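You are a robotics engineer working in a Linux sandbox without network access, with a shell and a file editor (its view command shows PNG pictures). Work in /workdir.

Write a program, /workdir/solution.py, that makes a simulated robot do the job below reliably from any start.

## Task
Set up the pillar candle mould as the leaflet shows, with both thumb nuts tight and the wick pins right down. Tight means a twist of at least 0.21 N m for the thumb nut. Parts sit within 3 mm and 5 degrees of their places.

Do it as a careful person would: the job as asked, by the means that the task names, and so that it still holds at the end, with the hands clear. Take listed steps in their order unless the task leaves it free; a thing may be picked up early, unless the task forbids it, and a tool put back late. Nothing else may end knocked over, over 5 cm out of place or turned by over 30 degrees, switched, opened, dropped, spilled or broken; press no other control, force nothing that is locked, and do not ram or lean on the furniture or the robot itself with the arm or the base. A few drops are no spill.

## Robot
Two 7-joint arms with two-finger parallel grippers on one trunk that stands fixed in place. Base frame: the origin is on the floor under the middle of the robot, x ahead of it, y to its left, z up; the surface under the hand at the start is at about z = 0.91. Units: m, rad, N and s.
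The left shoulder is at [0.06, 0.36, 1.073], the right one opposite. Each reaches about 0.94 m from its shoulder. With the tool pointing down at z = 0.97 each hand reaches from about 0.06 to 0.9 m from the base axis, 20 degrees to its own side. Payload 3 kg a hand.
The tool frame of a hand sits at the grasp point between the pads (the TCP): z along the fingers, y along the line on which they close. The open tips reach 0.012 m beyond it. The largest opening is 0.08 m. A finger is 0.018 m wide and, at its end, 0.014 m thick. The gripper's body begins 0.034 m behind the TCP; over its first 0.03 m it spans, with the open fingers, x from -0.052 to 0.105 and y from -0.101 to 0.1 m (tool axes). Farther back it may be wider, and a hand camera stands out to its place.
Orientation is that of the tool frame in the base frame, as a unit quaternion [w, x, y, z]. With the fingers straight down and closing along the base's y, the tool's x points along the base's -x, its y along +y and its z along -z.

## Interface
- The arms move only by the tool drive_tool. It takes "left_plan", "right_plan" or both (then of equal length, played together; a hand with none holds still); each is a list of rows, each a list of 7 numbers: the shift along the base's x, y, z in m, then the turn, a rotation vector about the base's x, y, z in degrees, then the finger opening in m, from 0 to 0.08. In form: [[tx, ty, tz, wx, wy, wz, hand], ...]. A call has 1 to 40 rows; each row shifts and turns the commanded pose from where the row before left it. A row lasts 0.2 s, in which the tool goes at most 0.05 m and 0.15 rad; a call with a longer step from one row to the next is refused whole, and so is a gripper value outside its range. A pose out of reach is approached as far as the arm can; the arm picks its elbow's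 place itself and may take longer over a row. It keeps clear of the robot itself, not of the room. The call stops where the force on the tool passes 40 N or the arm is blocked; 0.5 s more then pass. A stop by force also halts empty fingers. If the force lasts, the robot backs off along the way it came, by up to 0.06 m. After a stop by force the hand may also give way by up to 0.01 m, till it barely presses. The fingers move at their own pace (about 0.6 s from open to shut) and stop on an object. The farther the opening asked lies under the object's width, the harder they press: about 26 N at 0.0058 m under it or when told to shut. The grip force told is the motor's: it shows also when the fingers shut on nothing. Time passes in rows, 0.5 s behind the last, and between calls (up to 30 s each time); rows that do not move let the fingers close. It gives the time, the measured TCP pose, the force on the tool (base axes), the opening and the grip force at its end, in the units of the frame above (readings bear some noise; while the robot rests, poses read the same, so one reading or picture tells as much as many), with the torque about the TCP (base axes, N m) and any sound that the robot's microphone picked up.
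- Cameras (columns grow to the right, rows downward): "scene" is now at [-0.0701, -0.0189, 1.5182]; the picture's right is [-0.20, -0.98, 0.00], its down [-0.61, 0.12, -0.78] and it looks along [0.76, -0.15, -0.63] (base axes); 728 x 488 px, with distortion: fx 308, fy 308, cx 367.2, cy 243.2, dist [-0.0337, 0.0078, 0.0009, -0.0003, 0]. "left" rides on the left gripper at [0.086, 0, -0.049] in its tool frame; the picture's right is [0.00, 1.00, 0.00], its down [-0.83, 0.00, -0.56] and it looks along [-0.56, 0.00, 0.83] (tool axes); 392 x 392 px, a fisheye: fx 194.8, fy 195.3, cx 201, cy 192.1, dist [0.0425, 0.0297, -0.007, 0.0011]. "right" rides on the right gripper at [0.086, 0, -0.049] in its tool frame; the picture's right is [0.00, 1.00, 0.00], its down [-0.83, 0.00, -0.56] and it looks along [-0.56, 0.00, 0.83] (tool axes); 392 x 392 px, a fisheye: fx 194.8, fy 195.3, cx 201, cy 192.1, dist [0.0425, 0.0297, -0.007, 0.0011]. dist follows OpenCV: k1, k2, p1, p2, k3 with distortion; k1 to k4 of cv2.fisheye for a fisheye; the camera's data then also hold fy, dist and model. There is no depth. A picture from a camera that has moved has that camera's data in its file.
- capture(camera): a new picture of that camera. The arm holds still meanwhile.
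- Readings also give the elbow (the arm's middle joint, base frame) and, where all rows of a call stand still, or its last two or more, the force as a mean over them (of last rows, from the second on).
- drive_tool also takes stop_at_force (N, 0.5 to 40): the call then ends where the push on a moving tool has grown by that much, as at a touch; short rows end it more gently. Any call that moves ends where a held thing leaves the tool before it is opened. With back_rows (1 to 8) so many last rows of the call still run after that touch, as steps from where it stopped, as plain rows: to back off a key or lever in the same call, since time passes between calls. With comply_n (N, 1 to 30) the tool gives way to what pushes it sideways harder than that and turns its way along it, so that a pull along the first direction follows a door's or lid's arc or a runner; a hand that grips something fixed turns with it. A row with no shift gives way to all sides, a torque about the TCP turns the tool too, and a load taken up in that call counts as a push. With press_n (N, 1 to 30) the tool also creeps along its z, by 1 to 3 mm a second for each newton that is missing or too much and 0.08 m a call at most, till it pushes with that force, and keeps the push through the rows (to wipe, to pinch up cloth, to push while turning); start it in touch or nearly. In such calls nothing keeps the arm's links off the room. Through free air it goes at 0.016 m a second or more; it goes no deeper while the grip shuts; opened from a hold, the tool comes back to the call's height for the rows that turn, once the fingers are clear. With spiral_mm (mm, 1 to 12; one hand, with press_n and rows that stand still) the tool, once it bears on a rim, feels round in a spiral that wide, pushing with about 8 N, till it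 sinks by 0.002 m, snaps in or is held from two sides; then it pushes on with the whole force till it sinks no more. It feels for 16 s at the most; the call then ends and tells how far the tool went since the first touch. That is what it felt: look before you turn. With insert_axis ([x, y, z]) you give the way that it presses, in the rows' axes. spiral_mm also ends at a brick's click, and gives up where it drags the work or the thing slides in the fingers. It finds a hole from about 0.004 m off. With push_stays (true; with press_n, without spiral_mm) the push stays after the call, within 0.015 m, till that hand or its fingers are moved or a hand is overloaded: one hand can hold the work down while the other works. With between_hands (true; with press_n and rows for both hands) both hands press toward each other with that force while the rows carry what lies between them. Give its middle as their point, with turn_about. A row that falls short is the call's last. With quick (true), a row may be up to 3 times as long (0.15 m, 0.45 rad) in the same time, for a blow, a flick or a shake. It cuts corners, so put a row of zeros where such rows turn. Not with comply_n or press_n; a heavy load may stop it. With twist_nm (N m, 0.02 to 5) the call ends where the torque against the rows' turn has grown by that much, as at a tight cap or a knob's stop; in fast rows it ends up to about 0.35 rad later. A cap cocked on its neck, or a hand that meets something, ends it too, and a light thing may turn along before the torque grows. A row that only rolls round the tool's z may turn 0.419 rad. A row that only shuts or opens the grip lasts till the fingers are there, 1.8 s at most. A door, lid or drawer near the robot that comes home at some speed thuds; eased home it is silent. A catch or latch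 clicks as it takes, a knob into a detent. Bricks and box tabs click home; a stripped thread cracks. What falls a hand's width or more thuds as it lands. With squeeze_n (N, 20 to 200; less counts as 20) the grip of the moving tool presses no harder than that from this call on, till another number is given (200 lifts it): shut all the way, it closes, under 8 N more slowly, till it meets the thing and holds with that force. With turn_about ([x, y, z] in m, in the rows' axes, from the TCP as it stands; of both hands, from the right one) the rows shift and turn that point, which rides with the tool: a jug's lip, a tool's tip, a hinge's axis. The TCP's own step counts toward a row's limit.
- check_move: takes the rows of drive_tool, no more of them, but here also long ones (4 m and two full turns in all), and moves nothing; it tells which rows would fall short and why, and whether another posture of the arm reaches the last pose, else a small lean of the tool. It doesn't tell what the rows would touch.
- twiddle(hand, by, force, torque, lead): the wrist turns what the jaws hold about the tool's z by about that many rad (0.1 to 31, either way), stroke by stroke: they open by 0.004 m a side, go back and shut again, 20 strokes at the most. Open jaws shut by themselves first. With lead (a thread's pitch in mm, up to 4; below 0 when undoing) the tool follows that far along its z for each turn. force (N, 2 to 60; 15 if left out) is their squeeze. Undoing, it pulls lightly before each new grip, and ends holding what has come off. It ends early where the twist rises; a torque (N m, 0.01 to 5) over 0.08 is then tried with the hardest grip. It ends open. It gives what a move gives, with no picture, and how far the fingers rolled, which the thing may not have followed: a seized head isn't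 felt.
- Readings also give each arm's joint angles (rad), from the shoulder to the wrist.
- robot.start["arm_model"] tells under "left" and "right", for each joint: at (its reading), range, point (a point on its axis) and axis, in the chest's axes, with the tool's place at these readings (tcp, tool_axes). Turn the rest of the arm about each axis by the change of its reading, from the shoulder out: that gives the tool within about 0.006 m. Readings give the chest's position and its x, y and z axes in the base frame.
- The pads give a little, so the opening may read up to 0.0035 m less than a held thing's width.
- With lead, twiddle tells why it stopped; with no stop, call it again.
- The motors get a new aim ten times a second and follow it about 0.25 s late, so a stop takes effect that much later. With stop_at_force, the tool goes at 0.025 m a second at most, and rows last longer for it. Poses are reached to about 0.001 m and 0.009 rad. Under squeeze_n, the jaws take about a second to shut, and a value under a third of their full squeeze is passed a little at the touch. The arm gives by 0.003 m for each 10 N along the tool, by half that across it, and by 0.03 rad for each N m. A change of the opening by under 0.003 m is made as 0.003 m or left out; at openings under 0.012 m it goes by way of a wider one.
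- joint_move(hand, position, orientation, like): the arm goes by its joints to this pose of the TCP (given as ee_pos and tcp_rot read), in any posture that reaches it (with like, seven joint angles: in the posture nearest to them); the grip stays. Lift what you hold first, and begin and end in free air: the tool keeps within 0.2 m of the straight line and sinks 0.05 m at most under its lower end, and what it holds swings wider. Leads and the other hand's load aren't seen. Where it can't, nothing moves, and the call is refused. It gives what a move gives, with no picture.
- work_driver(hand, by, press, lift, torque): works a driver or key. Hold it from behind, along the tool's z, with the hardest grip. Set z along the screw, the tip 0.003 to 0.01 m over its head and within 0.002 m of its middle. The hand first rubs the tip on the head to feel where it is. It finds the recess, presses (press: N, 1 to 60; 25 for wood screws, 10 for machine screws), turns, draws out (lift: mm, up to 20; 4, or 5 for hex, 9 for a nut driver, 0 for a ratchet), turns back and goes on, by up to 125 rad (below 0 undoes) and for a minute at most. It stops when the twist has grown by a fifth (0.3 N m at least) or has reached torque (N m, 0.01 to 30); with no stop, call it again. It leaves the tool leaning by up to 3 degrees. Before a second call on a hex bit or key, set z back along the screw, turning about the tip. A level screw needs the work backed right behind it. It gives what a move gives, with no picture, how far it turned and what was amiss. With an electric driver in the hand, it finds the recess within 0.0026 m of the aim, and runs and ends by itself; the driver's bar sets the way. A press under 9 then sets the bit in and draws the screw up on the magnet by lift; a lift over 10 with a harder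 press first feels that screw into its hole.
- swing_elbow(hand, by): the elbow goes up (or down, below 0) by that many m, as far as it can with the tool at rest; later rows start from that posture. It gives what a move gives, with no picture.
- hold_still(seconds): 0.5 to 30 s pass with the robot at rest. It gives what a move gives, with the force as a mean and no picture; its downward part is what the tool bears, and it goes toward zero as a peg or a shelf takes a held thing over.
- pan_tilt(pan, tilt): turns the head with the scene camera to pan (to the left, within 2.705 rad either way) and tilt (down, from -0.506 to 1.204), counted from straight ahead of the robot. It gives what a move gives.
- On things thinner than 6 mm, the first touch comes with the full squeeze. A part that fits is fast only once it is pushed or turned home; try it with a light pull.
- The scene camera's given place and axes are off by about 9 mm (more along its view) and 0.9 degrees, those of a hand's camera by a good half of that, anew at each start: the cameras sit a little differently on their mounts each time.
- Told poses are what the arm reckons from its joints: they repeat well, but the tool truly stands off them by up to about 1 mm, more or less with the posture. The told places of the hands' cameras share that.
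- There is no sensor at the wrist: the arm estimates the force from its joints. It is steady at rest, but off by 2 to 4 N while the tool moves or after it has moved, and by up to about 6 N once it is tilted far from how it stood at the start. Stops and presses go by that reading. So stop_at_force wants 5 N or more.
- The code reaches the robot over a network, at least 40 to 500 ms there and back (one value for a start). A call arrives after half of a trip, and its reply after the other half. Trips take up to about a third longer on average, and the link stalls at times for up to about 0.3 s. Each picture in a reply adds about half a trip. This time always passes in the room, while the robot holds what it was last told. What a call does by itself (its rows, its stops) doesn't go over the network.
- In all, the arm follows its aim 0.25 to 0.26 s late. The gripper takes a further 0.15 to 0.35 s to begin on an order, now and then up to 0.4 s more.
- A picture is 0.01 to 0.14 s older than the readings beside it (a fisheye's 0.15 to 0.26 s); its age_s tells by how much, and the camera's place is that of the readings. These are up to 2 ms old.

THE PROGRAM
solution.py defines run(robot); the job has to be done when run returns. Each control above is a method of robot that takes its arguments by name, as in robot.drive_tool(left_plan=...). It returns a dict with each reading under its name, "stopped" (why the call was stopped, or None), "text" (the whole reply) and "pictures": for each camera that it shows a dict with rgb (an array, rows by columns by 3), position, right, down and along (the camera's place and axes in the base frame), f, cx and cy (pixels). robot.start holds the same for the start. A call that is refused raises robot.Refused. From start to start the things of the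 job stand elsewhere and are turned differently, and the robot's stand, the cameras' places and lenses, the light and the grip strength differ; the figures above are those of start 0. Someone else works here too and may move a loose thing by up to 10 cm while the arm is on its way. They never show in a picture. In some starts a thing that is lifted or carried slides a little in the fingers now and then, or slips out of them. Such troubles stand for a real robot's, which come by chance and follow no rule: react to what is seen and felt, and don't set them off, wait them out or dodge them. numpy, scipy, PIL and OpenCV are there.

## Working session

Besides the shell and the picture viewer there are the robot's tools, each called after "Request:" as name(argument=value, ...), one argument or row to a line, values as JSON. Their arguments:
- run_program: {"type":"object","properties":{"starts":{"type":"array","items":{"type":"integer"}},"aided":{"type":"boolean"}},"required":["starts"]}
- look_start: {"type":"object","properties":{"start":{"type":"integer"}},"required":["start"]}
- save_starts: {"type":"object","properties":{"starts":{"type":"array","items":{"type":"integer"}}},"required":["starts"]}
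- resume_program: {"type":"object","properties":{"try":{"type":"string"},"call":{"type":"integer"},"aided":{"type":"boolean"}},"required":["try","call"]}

Start 0 reads:
t: 0.0
left_ee_pos: [0.5843, 0.1129, 1.2187]
left_tcp_rot: [0.0, 0.0, 1.0, 0.0]
left_force: [0.0, 0.0, 0.0]
left_wrist_torque: [0.0, 0.0, 0.0]
left_width: 0.08
left_grasp_force: 0.0
left_joint angles: [0.361, 0.059, 0.082, 1.614, -0.005, 1.468, 0.443]
left_elbow: [0.1518, 0.318, 1.3841]
right_ee_pos: [0.5001, -0.465, 1.2752]
right_tcp_rot: [0.0, 0.0, 1.0, 0.0]
right_force: [0.0, 0.0, 0.0]
right_wrist_torque: [0.0, 0.0, 0.0]
right_width: 0.08
right_grasp_force: 0.1
right_joint angles: [-0.171, -0.316, -0.052, 1.883, -0.016, 1.573, -0.22]
right_elbow: [0.0401, -0.361, 1.3991]
chest position: [-0.0, 0.0, 1.0729]
chest axes: [[1.0, 0.0, 0.0], [0.0, 1.0, 0.0], [0.0, 0.0, 1.0]]
head pan, tilt: [-0.199, 0.675]
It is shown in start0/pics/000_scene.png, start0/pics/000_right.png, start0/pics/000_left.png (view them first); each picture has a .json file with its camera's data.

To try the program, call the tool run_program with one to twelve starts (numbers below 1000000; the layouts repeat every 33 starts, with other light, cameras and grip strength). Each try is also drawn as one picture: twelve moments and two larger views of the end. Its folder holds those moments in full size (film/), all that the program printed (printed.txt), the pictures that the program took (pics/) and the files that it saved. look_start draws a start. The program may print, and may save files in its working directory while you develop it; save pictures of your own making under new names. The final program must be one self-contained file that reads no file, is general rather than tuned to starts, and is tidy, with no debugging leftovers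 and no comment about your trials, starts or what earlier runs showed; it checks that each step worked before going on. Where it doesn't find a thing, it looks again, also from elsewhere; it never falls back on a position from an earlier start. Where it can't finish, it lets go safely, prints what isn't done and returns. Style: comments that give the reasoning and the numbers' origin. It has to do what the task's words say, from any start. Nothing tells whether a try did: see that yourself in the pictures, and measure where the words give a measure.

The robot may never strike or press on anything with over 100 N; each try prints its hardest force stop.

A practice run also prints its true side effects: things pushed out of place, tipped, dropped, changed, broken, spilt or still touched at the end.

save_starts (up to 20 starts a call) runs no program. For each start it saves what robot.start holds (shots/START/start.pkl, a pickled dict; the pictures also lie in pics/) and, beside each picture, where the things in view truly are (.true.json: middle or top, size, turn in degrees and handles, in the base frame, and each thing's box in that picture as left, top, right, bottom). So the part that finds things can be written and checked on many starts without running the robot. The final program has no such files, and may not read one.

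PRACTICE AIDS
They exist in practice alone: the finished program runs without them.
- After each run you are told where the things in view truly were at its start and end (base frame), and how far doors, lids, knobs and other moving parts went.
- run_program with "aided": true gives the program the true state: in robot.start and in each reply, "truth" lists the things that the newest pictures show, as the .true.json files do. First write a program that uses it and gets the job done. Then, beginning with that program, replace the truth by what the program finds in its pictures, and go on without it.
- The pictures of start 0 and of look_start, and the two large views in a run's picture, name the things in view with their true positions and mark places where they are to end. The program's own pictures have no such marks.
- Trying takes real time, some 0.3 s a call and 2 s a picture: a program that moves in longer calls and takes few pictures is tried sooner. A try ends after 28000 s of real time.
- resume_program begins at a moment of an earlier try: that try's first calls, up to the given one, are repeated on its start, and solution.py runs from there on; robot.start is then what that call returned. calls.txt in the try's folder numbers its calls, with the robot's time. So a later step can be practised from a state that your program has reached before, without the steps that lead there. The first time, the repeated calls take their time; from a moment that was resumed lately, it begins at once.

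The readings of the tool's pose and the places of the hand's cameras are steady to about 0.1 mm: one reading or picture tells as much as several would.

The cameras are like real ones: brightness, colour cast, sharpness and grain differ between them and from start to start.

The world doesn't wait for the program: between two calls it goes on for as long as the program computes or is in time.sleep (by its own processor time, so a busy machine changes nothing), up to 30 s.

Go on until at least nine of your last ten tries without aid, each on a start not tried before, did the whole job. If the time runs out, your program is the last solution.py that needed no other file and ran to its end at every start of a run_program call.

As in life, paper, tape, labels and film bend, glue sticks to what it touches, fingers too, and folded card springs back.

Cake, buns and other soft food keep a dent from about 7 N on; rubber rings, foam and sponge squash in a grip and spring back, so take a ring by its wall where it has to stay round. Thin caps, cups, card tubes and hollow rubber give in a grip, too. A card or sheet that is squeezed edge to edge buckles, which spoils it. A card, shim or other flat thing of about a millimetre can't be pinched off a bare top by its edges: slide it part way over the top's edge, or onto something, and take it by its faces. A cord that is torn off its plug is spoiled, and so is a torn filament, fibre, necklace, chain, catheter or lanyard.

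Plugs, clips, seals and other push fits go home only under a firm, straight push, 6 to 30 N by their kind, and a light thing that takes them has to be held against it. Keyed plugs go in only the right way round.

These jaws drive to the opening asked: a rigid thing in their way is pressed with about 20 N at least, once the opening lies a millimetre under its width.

```bash
cd /workdir; ls -laR . | head -50; cat start0/pics/*.json; nproc; free -g; python3 -c "import cv2, numpy, scipy; print(cv2.__version__, numpy.__version__, scipy.__version__)"
```

```text
.:
total 16
drwxr-xr-x  4 agent agent 4096 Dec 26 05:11 .
drwxr-xr-x 22 root  root  4096 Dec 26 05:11 ..
drwxr-xr-x  2 agent agent 4096 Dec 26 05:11 pics
drwxr-xr-x  3 agent agent 4096 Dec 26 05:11 start0

./pics:
total 8
drwxr-xr-x 2 agent agent 4096 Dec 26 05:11 .
drwxr-xr-x 4 agent agent 4096 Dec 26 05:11 ..

./start0:
total 12
drwxr-xr-x 3 agent agent 4096 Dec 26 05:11 .
drwxr-xr-x 4 agent agent 4096 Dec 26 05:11 ..
drwxr-xr-x 2 agent agent 4096 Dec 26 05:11 pics

./start0/pics:
total 916
drwxr-xr-x 2 agent agent   4096 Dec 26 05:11 .
drwxr-xr-x 3 agent agent   4096 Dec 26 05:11 ..
-rw-r--r-- 1 agent agent    268 Jan  1  1970 000_left.json
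-rw-r--r-- 1 agent agent 243349 Jan  1  1970 000_left.png
-rw-r--r-- 1 agent agent    269 Jan  1  1970 000_right.json
-rw-r--r-- 1 agent agent 226970 Jan  1  1970 000_right.png
-rw-r--r-- 1 agent agent    280 Jan  1  1970 000_scene.json
-rw-r--r-- 1 agent agent 439046 Jan  1  1970 000_scene.png
{"position": [0.4984, 0.1125, 1.2672], "right": [-0.0007, 1.0, 0.0003], "down": [0.828, 0.0004, 0.5608], "along": [0.5608, 0.0007, -0.828], "f": 194.8, "cx": 201.0, "cy": 192.1, "fy": 195.3, "dist": [0.0425, 0.0297, -0.007, 0.0011], "model": "fisheye", "age_s": 0.226}{"position": [0.4151, -0.4663, 1.3223], "right": [-0.0009, 1.0, 0.0004], "down": [0.8278, 0.0006, 0.561], "along": [0.561, 0.0008, -0.8278], "f": 194.8, "cx": 201.0, "cy": 192.1, "fy": 195.3, "dist": [0.0425, 0.0297, -0.007, 0.0011], "model": "fisheye", "age_s": 0.182}{"position": [-0.0701, -0.0189, 1.5182], "right": [-0.1976, -0.9803, 0.0], "down": [-0.6133, 0.1236, -0.7801], "along": [0.7647, -0.1542, -0.6257], "f": 308.0, "cx": 367.2, "cy": 243.2, "fy": 308.0, "dist": [-0.0337, 0.0078, 0.0009, -0.0003, 0], "model": "radial", "age_s": 0.027}2
               total        used        free      shared  buff/cache   available
Mem:               3           0           3           0           0           3
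Swap:              0           0           0
4.12.0 2.3.5 1.16.1
```

View /workdir/start0/pics/000_scene.png

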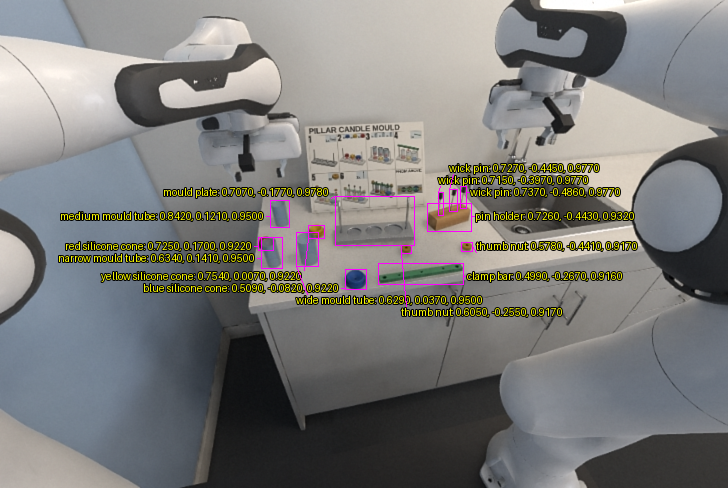

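View /workdir/start0/pics/000_right.png

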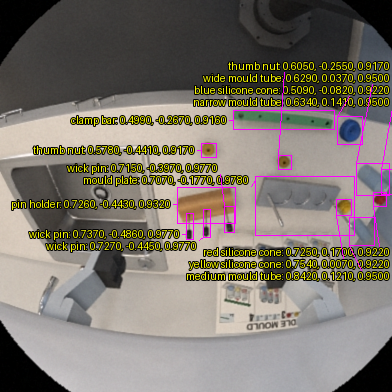

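View /workdir/start0/pics/000_left.png

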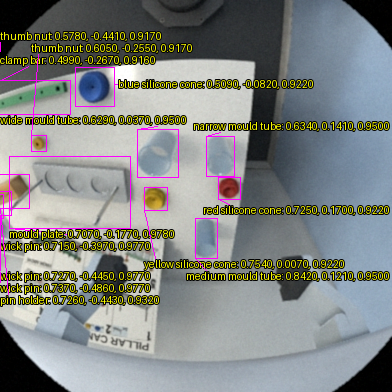

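Request:
save_starts(
  starts=[0,1,2,3,4,5,6,7,8,9,10,11,12,13,14,15,16,17,18,19],
)

```text
shots/0: start.pkl, pics/000_scene.true.json, pics/000_right.true.json, pics/000_left.true.json
shots/1: start.pkl, pics/000_scene.true.json, pics/000_right.true.json, pics/000_left.true.json
shots/2: start.pkl, pics/000_scene.true.json, pics/000_right.true.json, pics/000_left.true.json
shots/3: start.pkl, pics/000_scene.true.json, pics/000_right.true.json, pics/000_left.true.json
shots/4: start.pkl, pics/000_scene.true.json, pics/000_right.true.json, pics/000_left.true.json
shots/5: start.pkl, pics/000_scene.true.json, pics/000_right.true.json, pics/000_left.true.json
shots/6: start.pkl, pics/000_scene.true.json, pics/000_right.true.json, pics/000_left.true.json
shots/7: start.pkl, pics/000_scene.true.json, pics/000_right.true.json, pics/000_left.true.json
shots/8: start.pkl, pics/000_scene.true.json, pics/000_right.true.json, pics/000_left.true.json
shots/9: start.pkl, pics/000_scene.true.json, pics/000_right.true.json, pics/000_left.true.json
shots/10: start.pkl, pics/000_scene.true.json, pics/000_right.true.json, pics/000_left.true.json
shots/11: start.pkl, pics/000_scene.true.json, pics/000_right.true.json, pics/000_left.true.json
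shots/12: start.pkl, pics/000_scene.true.json, pics/000_right.true.json, pics/000_left.true.json
shots/13: start.pkl, pics/000_scene.true.json, pics/000_right.true.json, pics/000_left.true.json
shots/14: start.pkl, pics/000_scene.true.json, pics/000_right.true.json, pics/000_left.true.json
shots/15: start.pkl, pics/000_scene.true.json, pics/000_right.true.json, pics/000_left.true.json
shots/16: start.pkl, pics/000_scene.true.json, pics/000_right.true.json, pics/000_left.true.json
shots/17: start.pkl, pics/000_scene.true.json, pics/000_right.true.json, pics/000_left.true.json
shots/18: start.pkl, pics/000_scene.true.json, pics/000_right.true.json, pics/000_left.true.json
shots/19: start.pkl, pics/000_scene.true.json, pics/000_right.true.json, pics/000_left.true.json
```

Request:
save_starts(
  starts=[20,21,22,23,24,25,26,27,28,29,30,31,32],
)

```text
shots/20: start.pkl, pics/000_scene.true.json, pics/000_right.true.json, pics/000_left.true.json
shots/21: start.pkl, pics/000_scene.true.json, pics/000_right.true.json, pics/000_left.true.json
shots/22: start.pkl, pics/000_scene.true.json, pics/000_right.true.json, pics/000_left.true.json
shots/23: start.pkl, pics/000_scene.true.json, pics/000_right.true.json, pics/000_left.true.json
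shots/24: start.pkl, pics/000_scene.true.json, pics/000_right.true.json, pics/000_left.true.json
shots/25: start.pkl, pics/000_scene.true.json, pics/000_right.true.json, pics/000_left.true.json
shots/26: start.pkl, pics/000_scene.true.json, pics/000_right.true.json, pics/000_left.true.json
shots/27: start.pkl, pics/000_scene.true.json, pics/000_right.true.json, pics/000_left.true.json
shots/28: start.pkl, pics/000_scene.true.json, pics/000_right.true.json, pics/000_left.true.json
shots/29: start.pkl, pics/000_scene.true.json, pics/000_right.true.json, pics/000_left.true.json
shots/30: start.pkl, pics/000_scene.true.json, pics/000_right.true.json, pics/000_left.true.json
shots/31: start.pkl, pics/000_scene.true.json, pics/000_right.true.json, pics/000_left.true.json
shots/32: start.pkl, pics/000_scene.true.json, pics/000_right.true.json, pics/000_left.true.json
```

```bash
cd /workdir; ls -R shots/0; python3 -c "
import json,pickle
print(json.dumps(json.load(open('shots/0/pics/000_scene.true.json')),indent=None))
s=pickle.load(open('shots/0/start.pkl','rb'))
for k,v in s.items():
    if k=='pictures':
        for c,p in v.items(): print(c,{a:(b if a!='rgb' else b.shape) for a,b in p.items()})
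    else: print(k,repr(v))
"
```

```text
shots/0:
pics
start.pkl

shots/0/pics:
000_left.json
000_left.png
000_left.true.json
000_right.json
000_right.png
000_right.true.json
000_scene.json
000_scene.png
000_scene.true.json
{"time_s": 0.0, "things": [{"name": "mould plate", "centre": [0.707, -0.177, 0.978], "size": [0.25, 0.084, 0.136], "yaw": -96.0, "tilt": 0, "foot_top_z": [0.91, 1.046], "box": [335, 196, 414, 245]}, {"name": "red silicone cone", "centre": [0.725, 0.17, 0.922], "size": [0.044, 0.044, 0.024], "yaw": 115.0, "tilt": 0, "foot_top_z": [0.91, 0.934], "box": [258, 237, 273, 250]}, {"name": "narrow mould tube", "centre": [0.634, 0.141, 0.95], "size": [0.042, 0.042, 0.08], "yaw": 48.0, "tilt": 0, "foot_top_z": [0.91, 0.99], "box": [261, 237, 282, 268]}, {"name": "yellow silicone cone", "centre": [0.754, 0.007, 0.922], "size": [0.051, 0.051, 0.024], "yaw": 139.0, "tilt": 0, "foot_top_z": [0.91, 0.934], "box": [308, 225, 324, 238]}, {"name": "medium mould tube", "centre": [0.842, 0.121, 0.95], "size": [0.049, 0.049, 0.08], "yaw": 163.0, "tilt": 0, "foot_top_z": [0.91, 0.99], "box": [270, 200, 289, 227]}, {"name": "blue silicone cone", "centre": [0.509, -0.082, 0.922], "size": [0.058, 0.058, 0.024], "yaw": -25.0, "tilt": 0, "foot_top_z": [0.91, 0.934], "box": [345, 269, 366, 289]}, {"name": "wide mould tube", "centre": [0.629, 0.037, 0.95], "size": [0.056, 0.056, 0.08], "yaw": 69.0, "tilt": 0, "foot_top_z": [0.91, 0.99], "box": [296, 232, 318, 266]}, {"name": "clamp bar", "centre": [0.499, -0.267, 0.916], "size": [0.24, 0.02, 0.012], "yaw": -90.0, "tilt": 0, "foot_top_z": [0.91, 0.922], "box": [378, 263, 463, 284]}, {"name": "wick pin", "centre": [0.715, -0.397, 0.977], "size": [0.014, 0.014, 0.121], "yaw": 14.0, "tilt": 2, "foot_top_z": [0.916, 1.037], "box": [438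, 192, 443, 215]}, {"name": "wick pin", "centre": [0.727, -0.445, 0.977], "size": [0.014, 0.014, 0.121], "yaw": 14.0, "tilt": 2, "foot_top_z": [0.916, 1.037], "box": [449, 189, 457, 211]}, {"name": "wick pin", "centre": [0.737, -0.486, 0.977], "size": [0.014, 0.014, 0.121], "yaw": 14.0, "tilt": 2, "foot_top_z": [0.916, 1.037], "box": [460, 186, 466, 208]}, {"name": "thumb nut", "centre": [0.605, -0.255, 0.917], "size": [0.03, 0.03, 0.015], "yaw": 113.0, "tilt": 0, "foot_top_z": [0.91, 0.925], "box": [401, 245, 411, 253]}, {"name": "thumb nut", "centre": [0.578, -0.441, 0.917], "size": [0.03, 0.03, 0.015], "yaw": 129.0, "tilt": 0, "foot_top_z": [0.91, 0.925], "box": [461, 242, 472, 251]}, {"name": "pin holder", "centre": [0.726, -0.443, 0.932], "size": [0.14, 0.05, 0.045], "yaw": -76.0, "tilt": 0, "foot_top_z": [0.91, 0.955], "box": [427, 203, 471, 231]}]}
stopped None
text 't: 0.0\nleft_ee_pos: [0.5843, 0.1129, 1.2187]\nleft_tcp_rot: [0.0, 0.0, 1.0, 0.0]\nleft_force: [0.0, 0.0, 0.0]\nleft_wrist_torque: [0.0, 0.0, 0.0]\nleft_width: 0.08\nleft_grasp_force: 0.0\nleft_joint angles: [0.361, 0.059, 0.082, 1.614, -0.005, 1.468, 0.443]\nleft_elbow: [0.1518, 0.318, 1.3841]\nright_ee_pos: [0.5001, -0.465, 1.2752]\nright_tcp_rot: [0.0, 0.0, 1.0, 0.0]\nright_force: [0.0, 0.0, 0.0]\nright_wrist_torque: [0.0, 0.0, 0.0]\nright_width: 0.08\nright_grasp_force: 0.1\nright_joint angles: [-0.171, -0.316, -0.052, 1.883, -0.016, 1.573, -0.22]\nright_elbow: [0.0401, -0.361, 1.3991]\nchest position: [-0.0, 0.0, 1.0729]\nchest axes: [[1.0, 0.0, 0.0], [0.0, 1.0, 0.0], [0.0, 0.0, 1.0]]\nhead pan, tilt: [-0.199, 0.675]'
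t 0.0
left_ee_pos [0.5843, 0.1129, 1.2187]
left_tcp_rot [0.0, 0.0, 1.0, 0.0]
left_force [0.0, 0.0, 0.0]
left_wrist_torque [0.0, 0.0, 0.0]
left_width 0.08
left_grasp_force 0.0
left_joint angles [0.361, 0.059, 0.082, 1.614, -0.005, 1.468, 0.443]
left_elbow [0.1518, 0.318, 1.3841]
right_ee_pos [0.5001, -0.465, 1.2752]
right_tcp_rot [0.0, 0.0, 1.0, 0.0]
right_force [0.0, 0.0, 0.0]
right_wrist_torque [0.0, 0.0, 0.0]
right_width 0.08
right_grasp_force 0.1
right_joint angles [-0.171, -0.316, -0.052, 1.883, -0.016, 1.573, -0.22]
right_elbow [0.0401, -0.361, 1.3991]
chest position [-0.0, 0.0, 1.0729]
chest axes [[1.0, 0.0, 0.0], [0.0, 1.0, 0.0], [0.0, 0.0, 1.0]]
head pan, tilt [-0.199, 0.675]
scene {'position': array([-0.0701, -0.0189,  1.5182]), 'right': array([-0.1976, -0.9803,  0.    ]), 'down': array([-0.6133,  0.1236, -0.7801]), 'along': array([ 0.7647, -0.1542, -0.6257]), 'f': 308.0, 'cx': 367.2, 'cy': 243.2, 'fy': 308.0, 'dist': array([-0.0337,  0.0078,  0.0009, -0.0003,  0.    ]), 'model': 'radial', 'age_s': 0.027, 'rgb': (488, 728, 3)}
right {'position': array([ 0.4151, -0.4663,  1.3223]), 'right': array([-9.e-04,  1.e+00,  4.e-04]), 'down': array([8.278e-01, 6.000e-04, 5.610e-01]), 'along': array([ 5.610e-01,  8.000e-04, -8.278e-01]), 'f': 194.8, 'cx': 201.0, 'cy': 192.1, 'fy': 195.3, 'dist': array([ 0.0425,  0.0297, -0.007 ,  0.0011]), 'model': 'fisheye', 'age_s': 0.182, 'rgb': (392, 392, 3)}
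left {'position': array([0.4984, 0.1125, 1.2672]), 'right': array([-7.e-04,  1.e+00,  3.e-04]), 'down': array([8.280e-01, 4.000e-04, 5.608e-01]), 'along': array([ 5.608e-01,  7.000e-04, -8.280e-01]), 'f': 194.8, 'cx': 201.0, 'cy': 192.1, 'fy': 195.3, 'dist': array([ 0.0425,  0.0297, -0.007 ,  0.0011]), 'model': 'fisheye', 'age_s': 0.226, 'rgb': (392, 392, 3)}
arm_model {'left': {'at': [0.36198, 0.06004, 0.08133, 1.61495, -0.00489, 1.46695, 0.44366], 'range': [[-2.86234, 2.86234], [-1.72788, 1.72788], [-2.86234, 2.86234], [0.10472, 3.03687], [-2.86234, 2.86234], [-0.57596, 3.12414], [-3.64774, 2.07694]], 'point': [[0.06, 0.36, 0.0], [0.06, 0.36, 0.0], [0.0777, 0.3533, 0.3154], [0.1521, 0.3179, 0.3105], [0.5049, 0.1507, 0.3527], [0.5049, 0.1507, 0.3527], [0.5844, 0.1129, 0.2457]], 'axis': [[0.0, 0.0, -1.0], [0.3542, 0.9352, 0.0], [-0.0561, 0.0212, -0.9982], [0.4289, 0.9034, -0.0049], [-0.8983, 0.427, 0.1038], [0.4293, 0.9031, 0.0], [0.0002, -0.0001, 1.0]], 'slides': [False, False, False, False, False, False, False], 'tcp': [0.5844, 0.1129, 0.1457], 'tool_axes': [[-1.0, 0.0001, 0.0002], [0.0001, 1.0, 0.0001], [-0.0002, 0.0001, -1.0]]}, 'right': {'at': [-0.17069, -0.31503, -0.05149, 1.88321, -0.01571, 1.57289, -0.21974], 'range': [[-2.86234, 2.86234], [-1.72788, 1.72788], [-2.86234, 2.86234], [0.10472, 3.03687], [-2.86234, 2.86234], [-0.57596, 3.12414], [-3.64774, 2.07694]], 'point': [[0.06, -0.36, 0.0], [0.06, -0.36, 0.0], [-0.0365, -0.3434, 0.3004], [0.04, -0.3609, 0.326], [0.4143, -0.4458, 0.4093], [0.4143, -0.4458, 0.4093], [0.5002, -0.4649, 0.3023]], 'axis': [[0.0, 0.0, 1.0], [0.1698, 0.9855, 0.0], [-0.3054, 0.0526, 0.9508], [0.2179, 0.9759, 0.016], [0.976, -0.2179, 0.0022], [0.2179, 0.976, 0.0003], [0.0002, 0.0002, -1.0]], 'slides': [False, False, False, False, False,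 False, False], 'tcp': [0.5002, -0.4649, 0.2023], 'tool_axes': [[-1.0, -0.0001, -0.0002], [-0.0001, 1.0, 0.0002], [0.0002, 0.0002, -1.0]]}}
```

```bash
cd /workdir; mkdir -p dev view; cat > dev/summ.py <<'E'
import json,pickle,numpy as np
for s in range(33):
    st=pickle.load(open(f'shots/{s}/start.pkl','rb'))
    th={}
    L=[]
    for c in ['scene','left','right']:
        for t in json.load(open(f'shots/{s}/pics/000_{c}.true.json'))['things']:
            k=(t['name'],tuple(t['centre']))
            th[k]=t
    print('==',s,'L',st['left_ee_pos'],'R',st['right_ee_pos'],st['head pan, tilt'],st['chest position'],len(th))
    print('   ','; '.join(f"{t['name']} {t['centre'][0]:.2f},{t['centre'][1]:.2f} {t['yaw']:.0f} {t['size']}" if s<3 else f"{t['name'].replace(' silicone','').replace(' mould','')} {t['centre'][0]:.2f},{t['centre'][1]:.2f}"+(f" y{t['yaw']:.0f} z{t['foot_top_z'][0]}" if t['name'] in('mould plate',) else f" y{t['yaw']:.0f}" if t['name'] in ('clamp bar','pin holder') else '') for k,t in sorted(th.items()) if t['name']!='wick pin'))
E
python3 dev/summ.py
```

```text
== 0 L [0.5843, 0.1129, 1.2187] R [0.5001, -0.465, 1.2752] [-0.199, 0.675] [-0.0, 0.0, 1.0729] 14
    blue silicone cone 0.51,-0.08 -25 [0.058, 0.058, 0.024]; clamp bar 0.50,-0.27 -90 [0.24, 0.02, 0.012]; medium mould tube 0.84,0.12 163 [0.049, 0.049, 0.08]; mould plate 0.71,-0.18 -96 [0.25, 0.084, 0.136]; narrow mould tube 0.63,0.14 48 [0.042, 0.042, 0.08]; pin holder 0.73,-0.44 -76 [0.14, 0.05, 0.045]; red silicone cone 0.72,0.17 115 [0.044, 0.044, 0.024]; thumb nut 0.58,-0.44 129 [0.03, 0.03, 0.015]; thumb nut 0.60,-0.26 113 [0.03, 0.03, 0.015]; wide mould tube 0.63,0.04 69 [0.056, 0.056, 0.08]; yellow silicone cone 0.75,0.01 139 [0.051, 0.051, 0.024]
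== 1 L [0.6064, 0.1139, 1.2413] R [0.4975, -0.4286, 1.2632] [-0.15, 0.658] [-0.0001, -0.0002, 1.073] 14
    blue silicone cone 0.69,0.07 96 [0.058, 0.058, 0.024]; clamp bar 0.53,-0.21 -98 [0.24, 0.02, 0.012]; medium mould tube 0.81,0.12 -114 [0.049, 0.049, 0.08]; mould plate 0.75,-0.17 100 [0.25, 0.084, 0.136]; narrow mould tube 0.59,-0.03 119 [0.042, 0.042, 0.08]; pin holder 0.77,-0.41 -88 [0.14, 0.05, 0.045]; red silicone cone 0.64,-0.24 -32 [0.044, 0.044, 0.024]; thumb nut 0.54,-0.40 -101 [0.03, 0.03, 0.015]; thumb nut 0.69,-0.38 -26 [0.03, 0.03, 0.015]; wide mould tube 0.63,-0.14 161 [0.056, 0.056, 0.08]; yellow silicone cone 0.80,0.04 37 [0.051, 0.051, 0.024]
== 2 L [0.5022, 0.1258, 1.1895] R [0.4072, -0.3551, 1.274] [-0.243, 0.689] [-0.0, -0.0001, 1.0732] 14
    blue silicone cone 0.52,-0.02 -9 [0.058, 0.058, 0.024]; clamp bar 0.51,-0.45 94 [0.24, 0.02, 0.012]; medium mould tube 0.66,0.14 91 [0.049, 0.049, 0.08]; mould plate 0.65,-0.16 -73 [0.25, 0.084, 0.136]; narrow mould tube 0.77,-0.07 -150 [0.042, 0.042, 0.08]; pin holder 0.68,-0.42 -83 [0.14, 0.05, 0.045]; red silicone cone 0.79,-0.26 56 [0.044, 0.044, 0.024]; thumb nut 0.52,-0.29 15 [0.03, 0.03, 0.015]; thumb nut 0.58,-0.35 -16 [0.03, 0.03, 0.015]; wide mould tube 0.70,0.03 -10 [0.056, 0.056, 0.08]; yellow silicone cone 0.83,0.12 -94 [0.051, 0.051, 0.024]
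== 3 L [0.4819, 0.0564, 1.2797] R [0.514, -0.4292, 1.2492] [-0.274, 0.696] [-0.0001, -0.0002, 1.0732] 14
    blue cone 0.55,0.00; clamp bar 0.54,-0.20 y77; medium tube 0.65,-0.02; mould plate 0.65,-0.19 y-91 z0.91; narrow tube 0.88,-0.01; pin holder 0.74,-0.41 y-73; red cone 0.80,0.04; thumb nut 0.59,-0.52; thumb nut 0.61,-0.40; wide tube 0.75,-0.19; yellow cone 0.56,0.14
== 4 L [0.4848, 0.0189, 1.2794] R [0.5817, -0.3873, 1.2192] [-0.176, 0.677] [0.0001, -0.0, 1.0731] 15
    blue cone 0.53,0.00; clamp bar 0.52,-0.22 y-87; leaflet 0.92,-0.23; medium tube 0.54,0.17; mould plate 0.70,-0.19 y121 z0.91; narrow tube 0.85,0.09; pin holder 0.63,-0.41 y-90; red cone 0.67,0.05; thumb nut 0.55,-0.51; thumb nut 0.57,-0.42; wide tube 0.67,0.13; yellow cone 0.75,0.06
== 5 L [0.481, 0.0628, 1.2793] R [0.4958, -0.2961, 1.209] [-0.248, 0.665] [-0.0, -0.0, 1.073] 14
    blue cone 0.58,0.01; clamp bar 0.53,-0.19 y-83; medium tube 0.78,-0.10; mould plate 0.69,-0.15 y90 z0.91; narrow tube 0.60,0.10; pin holder 0.69,-0.44 y-107; red cone 0.76,0.05; thumb nut 0.56,-0.47; thumb nut 0.67,-0.32; wide tube 0.74,0.13; yellow cone 0.84,0.08
== 6 L [0.4834, 0.0422, 1.2795] R [0.5341, -0.3685, 1.2252] [-0.188, 0.7] [0.0001, -0.0001, 1.073] 14
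    blue cone 0.56,0.04; clamp bar 0.52,-0.16 y-97; medium tube 0.52,0.12; mould plate 0.65,-0.19 y-87 z0.91; narrow tube 0.64,0.07; pin holder 0.70,-0.42 y-97; red cone 0.77,-0.21; thumb nut 0.52,-0.38; thumb nut 0.70,-0.54; wide tube 0.61,0.15; yellow cone 0.78,0.10
== 7 L [0.469, 0.1244, 1.2717] R [0.5214, -0.3454, 1.2736] [-0.166, 0.658] [0.0, 0.0001, 1.073] 14
    blue cone 0.57,0.05; clamp bar 0.51,-0.20 y-90; medium tube 0.67,0.05; mould plate 0.63,-0.15 y84 z0.91; narrow tube 0.78,0.01; pin holder 0.76,-0.34 y-113; red cone 0.77,-0.09; thumb nut 0.60,-0.32; thumb nut 0.65,-0.51; wide tube 0.70,0.14; yellow cone 0.93,0.07
== 8 L [0.6017, 0.125, 1.2599] R [0.5402, -0.3514, 1.2402] [-0.176, 0.653] [-0.0003, 0.0, 1.073] 14
    blue cone 0.66,-0.01; clamp bar 0.54,-0.15 y-85; medium tube 0.95,0.12; mould plate 0.70,-0.17 y136 z0.91; narrow tube 0.74,0.00; pin holder 0.73,-0.40 y-121; red cone 0.63,0.09; thumb nut 0.53,-0.43; thumb nut 0.60,-0.35; wide tube 0.54,0.09; yellow cone 0.74,0.12
== 9 L [0.4843, 0.0314, 1.271] R [0.4879, -0.396, 1.2343] [-0.204, 0.668] [0.0001, -0.0, 1.0729] 14
    blue cone 0.58,0.02; clamp bar 0.54,-0.24 y-103; medium tube 0.53,0.14; mould plate 0.69,-0.20 y-87 z0.91; narrow tube 0.50,-0.04; pin holder 0.74,-0.42 y-124; red cone 0.68,0.02; thumb nut 0.62,-0.41; thumb nut 0.63,-0.52; wide tube 0.65,0.17; yellow cone 0.78,-0.01
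== 10 L [0.5448, 0.0893, 1.2014] R [0.4766, -0.3468, 1.2173] [-0.22, 0.66] [-0.0002, -0.0001, 1.0731] 14
    blue cone 0.57,0.03; clamp bar 0.53,-0.20 y-81; medium tube 0.70,0.15; mould plate 0.68,-0.17 y-90 z0.91; narrow tube 0.59,0.11; pin holder 0.77,-0.43 y-79; red cone 0.66,0.01; thumb nut 0.56,-0.49; thumb nut 0.64,-0.36; wide tube 0.75,0.06; yellow cone 0.80,-0.20
== 11 L [0.5571, 0.055, 1.2568] R [0.4517, -0.4663, 1.2194] [-0.241, 0.682] [0.0001, 0.0001, 1.073] 14
    blue cone 0.59,0.03; clamp bar 0.52,-0.44 y89; medium tube 0.58,0.14; mould plate 0.69,-0.19 y-90 z0.91; narrow tube 0.78,-0.10; pin holder 0.73,-0.42 y-104; red cone 0.76,-0.02; thumb nut 0.59,-0.23; thumb nut 0.64,-0.47; wide tube 0.69,0.06; yellow cone 0.58,-0.12
== 12 L [0.5581, 0.0372, 1.2321] R [0.423, -0.4107, 1.2304] [-0.188, 0.632] [0.0, 0.0001, 1.0729] 14
    blue cone 0.60,0.04; clamp bar 0.56,-0.18 y-86; medium tube 0.50,0.03; mould plate 0.75,-0.14 y90 z0.91; narrow tube 0.77,0.03; pin holder 0.71,-0.43 y-70; red cone 0.65,-0.07; thumb nut 0.63,-0.24; thumb nut 0.66,-0.54; wide tube 0.67,0.14; yellow cone 0.64,-0.16
== 13 L [0.629, 0.103, 1.2055] R [0.4479, -0.2817, 1.1776] [-0.241, 0.691] [0.0002, 0.0, 1.0731] 15
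    blue cone 0.55,0.01; clamp bar 0.54,-0.15 y-80; leaflet 0.96,-0.10; medium tube 0.51,0.10; mould plate 0.65,-0.15 y-92 z0.91; narrow tube 0.75,-0.23; pin holder 0.74,-0.40 y-83; red cone 0.76,-0.07; thumb nut 0.54,-0.51; thumb nut 0.56,-0.31; wide tube 0.66,0.13; yellow cone 0.74,0.14
== 14 L [0.5586, 0.0404, 1.2358] R [0.4928, -0.4541, 1.1945] [-0.264, 0.668] [0.0, -0.0, 1.073] 14
    blue cone 0.62,0.02; clamp bar 0.51,-0.26 y-88; medium tube 0.52,-0.01; mould plate 0.66,-0.22 y-86 z0.91; narrow tube 0.79,-0.29; pin holder 0.71,-0.46 y-60; red cone 0.79,-0.12; thumb nut 0.57,-0.51; thumb nut 0.60,-0.39; wide tube 0.90,0.10; yellow cone 0.73,-0.01
== 15 L [0.5593, 0.0132, 1.2484] R [0.4088, -0.3367, 1.2341] [-0.161, 0.675] [0.0002, -0.0, 1.0731] 14
    blue cone 0.55,0.12; clamp bar 0.55,-0.20 y-110; medium tube 0.89,0.12; mould plate 0.68,-0.17 y-90 z0.91; narrow tube 0.73,0.06; pin holder 0.67,-0.45 y-115; red cone 0.79,-0.21; thumb nut 0.54,-0.47; thumb nut 0.57,-0.38; wide tube 0.58,0.01; yellow cone 0.82,-0.13
== 16 L [0.6368, 0.0913, 1.193] R [0.5625, -0.3844, 1.2285] [-0.183, 0.679] [-0.0001, -0.0, 1.073] 14
    blue cone 0.67,0.04; clamp bar 0.54,-0.11 y-70; medium tube 0.58,0.05; mould plate 0.66,-0.16 y-88 z0.91; narrow tube 0.77,0.04; pin holder 0.76,-0.41 y-78; red cone 0.89,0.11; thumb nut 0.55,-0.29; thumb nut 0.69,-0.52; wide tube 0.61,0.14; yellow cone 0.76,-0.16
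== 17 L [0.5326, 0.0108, 1.2113] R [0.3634, -0.3672, 1.2616] [-0.138, 0.525] [-0.0, 0.0, 1.073] 13
    blue cone 0.58,0.04; clamp bar 0.55,-0.14 y-99; medium tube 0.66,0.14; mould plate 0.67,-0.14 y-77 z0.91; narrow tube 0.56,0.14; red cone 0.78,0.04; thumb nut 0.56,-0.31; thumb nut 0.57,-0.52; wide tube 0.65,0.04; yellow cone 0.81,-0.10
== 18 L [0.554, 0.0781, 1.2404] R [0.4361, -0.3292, 1.2338] [-0.106, 0.646] [-0.0001, -0.0, 1.073] 13
    blue cone 0.66,0.04; clamp bar 0.63,-0.14 y95; medium tube 0.63,0.14; mould plate 0.73,-0.17 y-90 z0.91; narrow tube 0.85,0.06; red cone 0.83,-0.09; thumb nut 0.58,-0.23; thumb nut 0.63,-0.40; wide tube 0.72,0.14; yellow cone 0.82,-0.24
== 19 L [0.4845, 0.0301, 1.2801] R [0.4132, -0.3054, 1.1989] [-0.162, 0.675] [-0.0, -0.0002, 1.0733] 14
    blue cone 0.51,0.04; clamp bar 0.56,-0.18 y-84; medium tube 0.61,0.15; mould plate 0.65,-0.18 y-95 z0.91; narrow tube 0.70,0.10; pin holder 0.72,-0.40 y-130; red cone 0.77,-0.21; thumb nut 0.56,-0.49; thumb nut 0.59,-0.38; wide tube 0.82,0.15; yellow cone 0.79,0.05
== 20 L [0.5103, 0.113, 1.25] R [0.5085, -0.4233, 1.2301] [-0.253, 0.667] [-0.0, 0.0001, 1.073] 14
    blue cone 0.52,-0.03; clamp bar 0.55,-0.22 y103; medium tube 0.53,0.06; mould plate 0.69,-0.17 y-87 z0.91; narrow tube 0.78,-0.21; pin holder 0.76,-0.49 y-117; red cone 0.73,-0.36; thumb nut 0.61,-0.42; thumb nut 0.64,-0.48; wide tube 0.67,0.05; yellow cone 0.86,0.04
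== 21 L [0.485, -0.0227, 1.2788] R [0.4455, -0.502, 1.241] [-0.225, 0.635] [0.0003, -0.0002, 1.073] 14
    blue cone 0.81,-0.12; clamp bar 0.58,-0.21 y-78; medium tube 0.70,0.04; mould plate 0.70,-0.25 y-93 z0.91; narrow tube 0.82,-0.02; pin holder 0.77,-0.50 y-75; red cone 0.74,-0.04; thumb nut 0.61,-0.57; thumb nut 0.68,-0.42; wide tube 0.81,0.08; yellow cone 0.80,-0.36
== 22 L [0.4843, 0.0276, 1.2796] R [0.4123, -0.4394, 1.2728] [-0.208, 0.675] [0.0002, -0.0001, 1.0731] 13
    blue cone 0.79,-0.07; clamp bar 0.53,-0.21 y-106; medium tube 0.53,0.00; mould plate 0.65,-0.19 y89 z0.91; narrow tube 0.84,0.11; red cone 0.65,-0.00; thumb nut 0.54,-0.55; thumb nut 0.57,-0.40; wide tube 0.73,0.10; yellow cone 0.78,-0.17
== 23 L [0.6372, 0.0489, 1.2071] R [0.4116, -0.4017, 1.1795] [-0.337, 0.684] [-0.0001, 0.0001, 1.0732] 15
    blue cone 0.74,0.00; clamp bar 0.54,-0.51 y89; leaflet 0.95,-0.19; medium tube 0.79,0.09; mould plate 0.68,-0.17 y-90 z0.91; narrow tube 0.65,0.08; pin holder 0.72,-0.43 y-68; red cone 0.57,0.07; thumb nut 0.56,-0.22; thumb nut 0.60,-0.48; wide tube 0.77,-0.14; yellow cone 0.87,0.09
== 24 L [0.5594, 0.0193, 1.2494] R [0.4297, -0.4896, 1.2096] [-0.18, 0.668] [0.0001, 0.0, 1.0731] 14
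    blue cone 0.61,0.02; clamp bar 0.53,-0.24 y-93; medium tube 0.82,0.10; mould plate 0.77,-0.48 y-92 z0.91; narrow tube 0.59,0.11; pin holder 0.63,-0.34 y-118; red cone 0.70,-0.06; thumb nut 0.58,-0.47; thumb nut 0.68,-0.57; wide tube 0.68,0.12; yellow cone 0.76,-0.16
== 25 L [0.5994, 0.0511, 1.2112] R [0.3902, -0.3472, 1.1882] [-0.176, 0.674] [-0.0003, -0.0, 1.0729] 14
    blue cone 0.58,0.04; clamp bar 0.56,-0.25 y-94; medium tube 0.83,0.15; mould plate 0.73,-0.19 y-31 z0.91; narrow tube 0.59,0.13; pin holder 0.74,-0.46 y-68; red cone 0.77,0.05; thumb nut 0.64,-0.33; thumb nut 0.65,-0.54; wide tube 0.67,0.13; yellow cone 0.81,-0.03
== 26 L [0.4849, 0.0163, 1.2795] R [0.41, -0.3427, 1.2337] [-0.209, 0.654] [-0.0001, -0.0001, 1.0731] 13
    blue cone 0.73,-0.05; clamp bar 0.57,-0.23 y-81; medium tube 0.63,0.11; mould plate 0.72,-0.24 y-91 z0.91; narrow tube 0.93,0.04; red cone 0.82,-0.22; thumb nut 0.61,-0.43; thumb nut 0.67,-0.50; wide tube 0.76,0.09; yellow cone 0.63,0.00
== 27 L [0.4816, 0.0586, 1.2792] R [0.4117, -0.4193, 1.2788] [-0.199, 0.688] [-0.0, 0.0, 1.0729] 14
    blue cone 0.56,0.01; clamp bar 0.56,-0.20 y64; medium tube 0.55,0.09; mould plate 0.68,-0.17 y-90 z0.91; narrow tube 0.83,0.06; pin holder 0.69,-0.44 y-59; red cone 0.65,0.08; thumb nut 0.58,-0.41; thumb nut 0.60,-0.49; wide tube 0.76,0.17; yellow cone 0.81,-0.26
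== 28 L [0.5939, 0.1124, 1.2409] R [0.4912, -0.417, 1.2784] [-0.23, 0.7] [-0.0001, 0.0, 1.0731] 14
    blue cone 0.55,0.01; clamp bar 0.55,-0.18 y-102; medium tube 0.54,0.12; mould plate 0.69,-0.19 y-91 z0.91; narrow tube 0.86,0.08; pin holder 0.68,-0.46 y-107; red cone 0.84,0.16; thumb nut 0.55,-0.36; thumb nut 0.58,-0.48; wide tube 0.67,0.06; yellow cone 0.79,-0.06
== 29 L [0.5841, 0.0709, 1.224] R [0.4036, -0.3377, 1.2236] [-0.173, 0.689] [-0.0, -0.0001, 1.073] 14
    blue cone 0.65,-0.00; clamp bar 0.54,-0.06 y-70; medium tube 0.56,0.12; mould plate 0.67,-0.20 y-88 z0.91; narrow tube 0.80,0.13; pin holder 0.69,-0.43 y-117; red cone 0.77,-0.07; thumb nut 0.52,-0.23; thumb nut 0.58,-0.52; wide tube 0.65,0.11; yellow cone 0.74,0.02
== 30 L [0.5711, 0.0875, 1.2286] R [0.4158, -0.348, 1.2339] [-0.168, 0.667] [-0.0001, -0.0, 1.0731] 13
    blue cone 0.53,0.03; clamp bar 0.54,-0.20 y77; medium tube 0.61,0.10; mould plate 0.67,-0.17 y-89 z0.91; narrow tube 0.65,0.02; red cone 0.76,-0.00; thumb nut 0.65,-0.41; thumb nut 0.66,-0.49; wide tube 0.71,0.13; yellow cone 0.79,-0.15
== 31 L [0.6271, 0.1166, 1.1958] R [0.5139, -0.4717, 1.1721] [-0.253, 0.656] [0.0, -0.0002, 1.073] 14
    blue cone 0.58,-0.01; clamp bar 0.53,-0.21 y-91; medium tube 0.57,0.11; mould plate 0.72,-0.20 y93 z0.91; narrow tube 0.73,-0.02; pin holder 0.69,-0.43 y-114; red cone 0.61,-0.20; thumb nut 0.59,-0.50; thumb nut 0.60,-0.28; wide tube 0.72,0.08; yellow cone 0.89,0.10
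== 32 L [0.5255, 0.0469, 1.279] R [0.4689, -0.4197, 1.1866] [-0.286, 0.656] [0.0001, 0.0001, 1.0731] 14
    blue cone 0.60,-0.03; clamp bar 0.55,-0.27 y76; medium tube 0.77,0.08; mould plate 0.68,-0.23 y-82 z0.91; narrow tube 0.67,0.09; pin holder 0.72,-0.46 y-113; red cone 0.79,-0.20; thumb nut 0.53,-0.45; thumb nut 0.59,-0.59; wide tube 0.77,-0.02; yellow cone 0.86,0.08
```

```bash
cd /workdir; python3 -c "
from PIL import Image
im=Image.open('shots/0/pics/000_scene.png').crop((240,110,500,310)).resize((1300,1000),Image.LANCZOS); im.save('view/a.png')
W=Image.new('RGB',(4*400,4*280))
for i in range(16):
    W.paste(Image.open(f'shots/{i+1}/pics/000_scene.png').crop((164,90,564,370)),((i%4)*400,(i//4)*280))
W.save('view/b.png')
"
```

```text
(no output)
```

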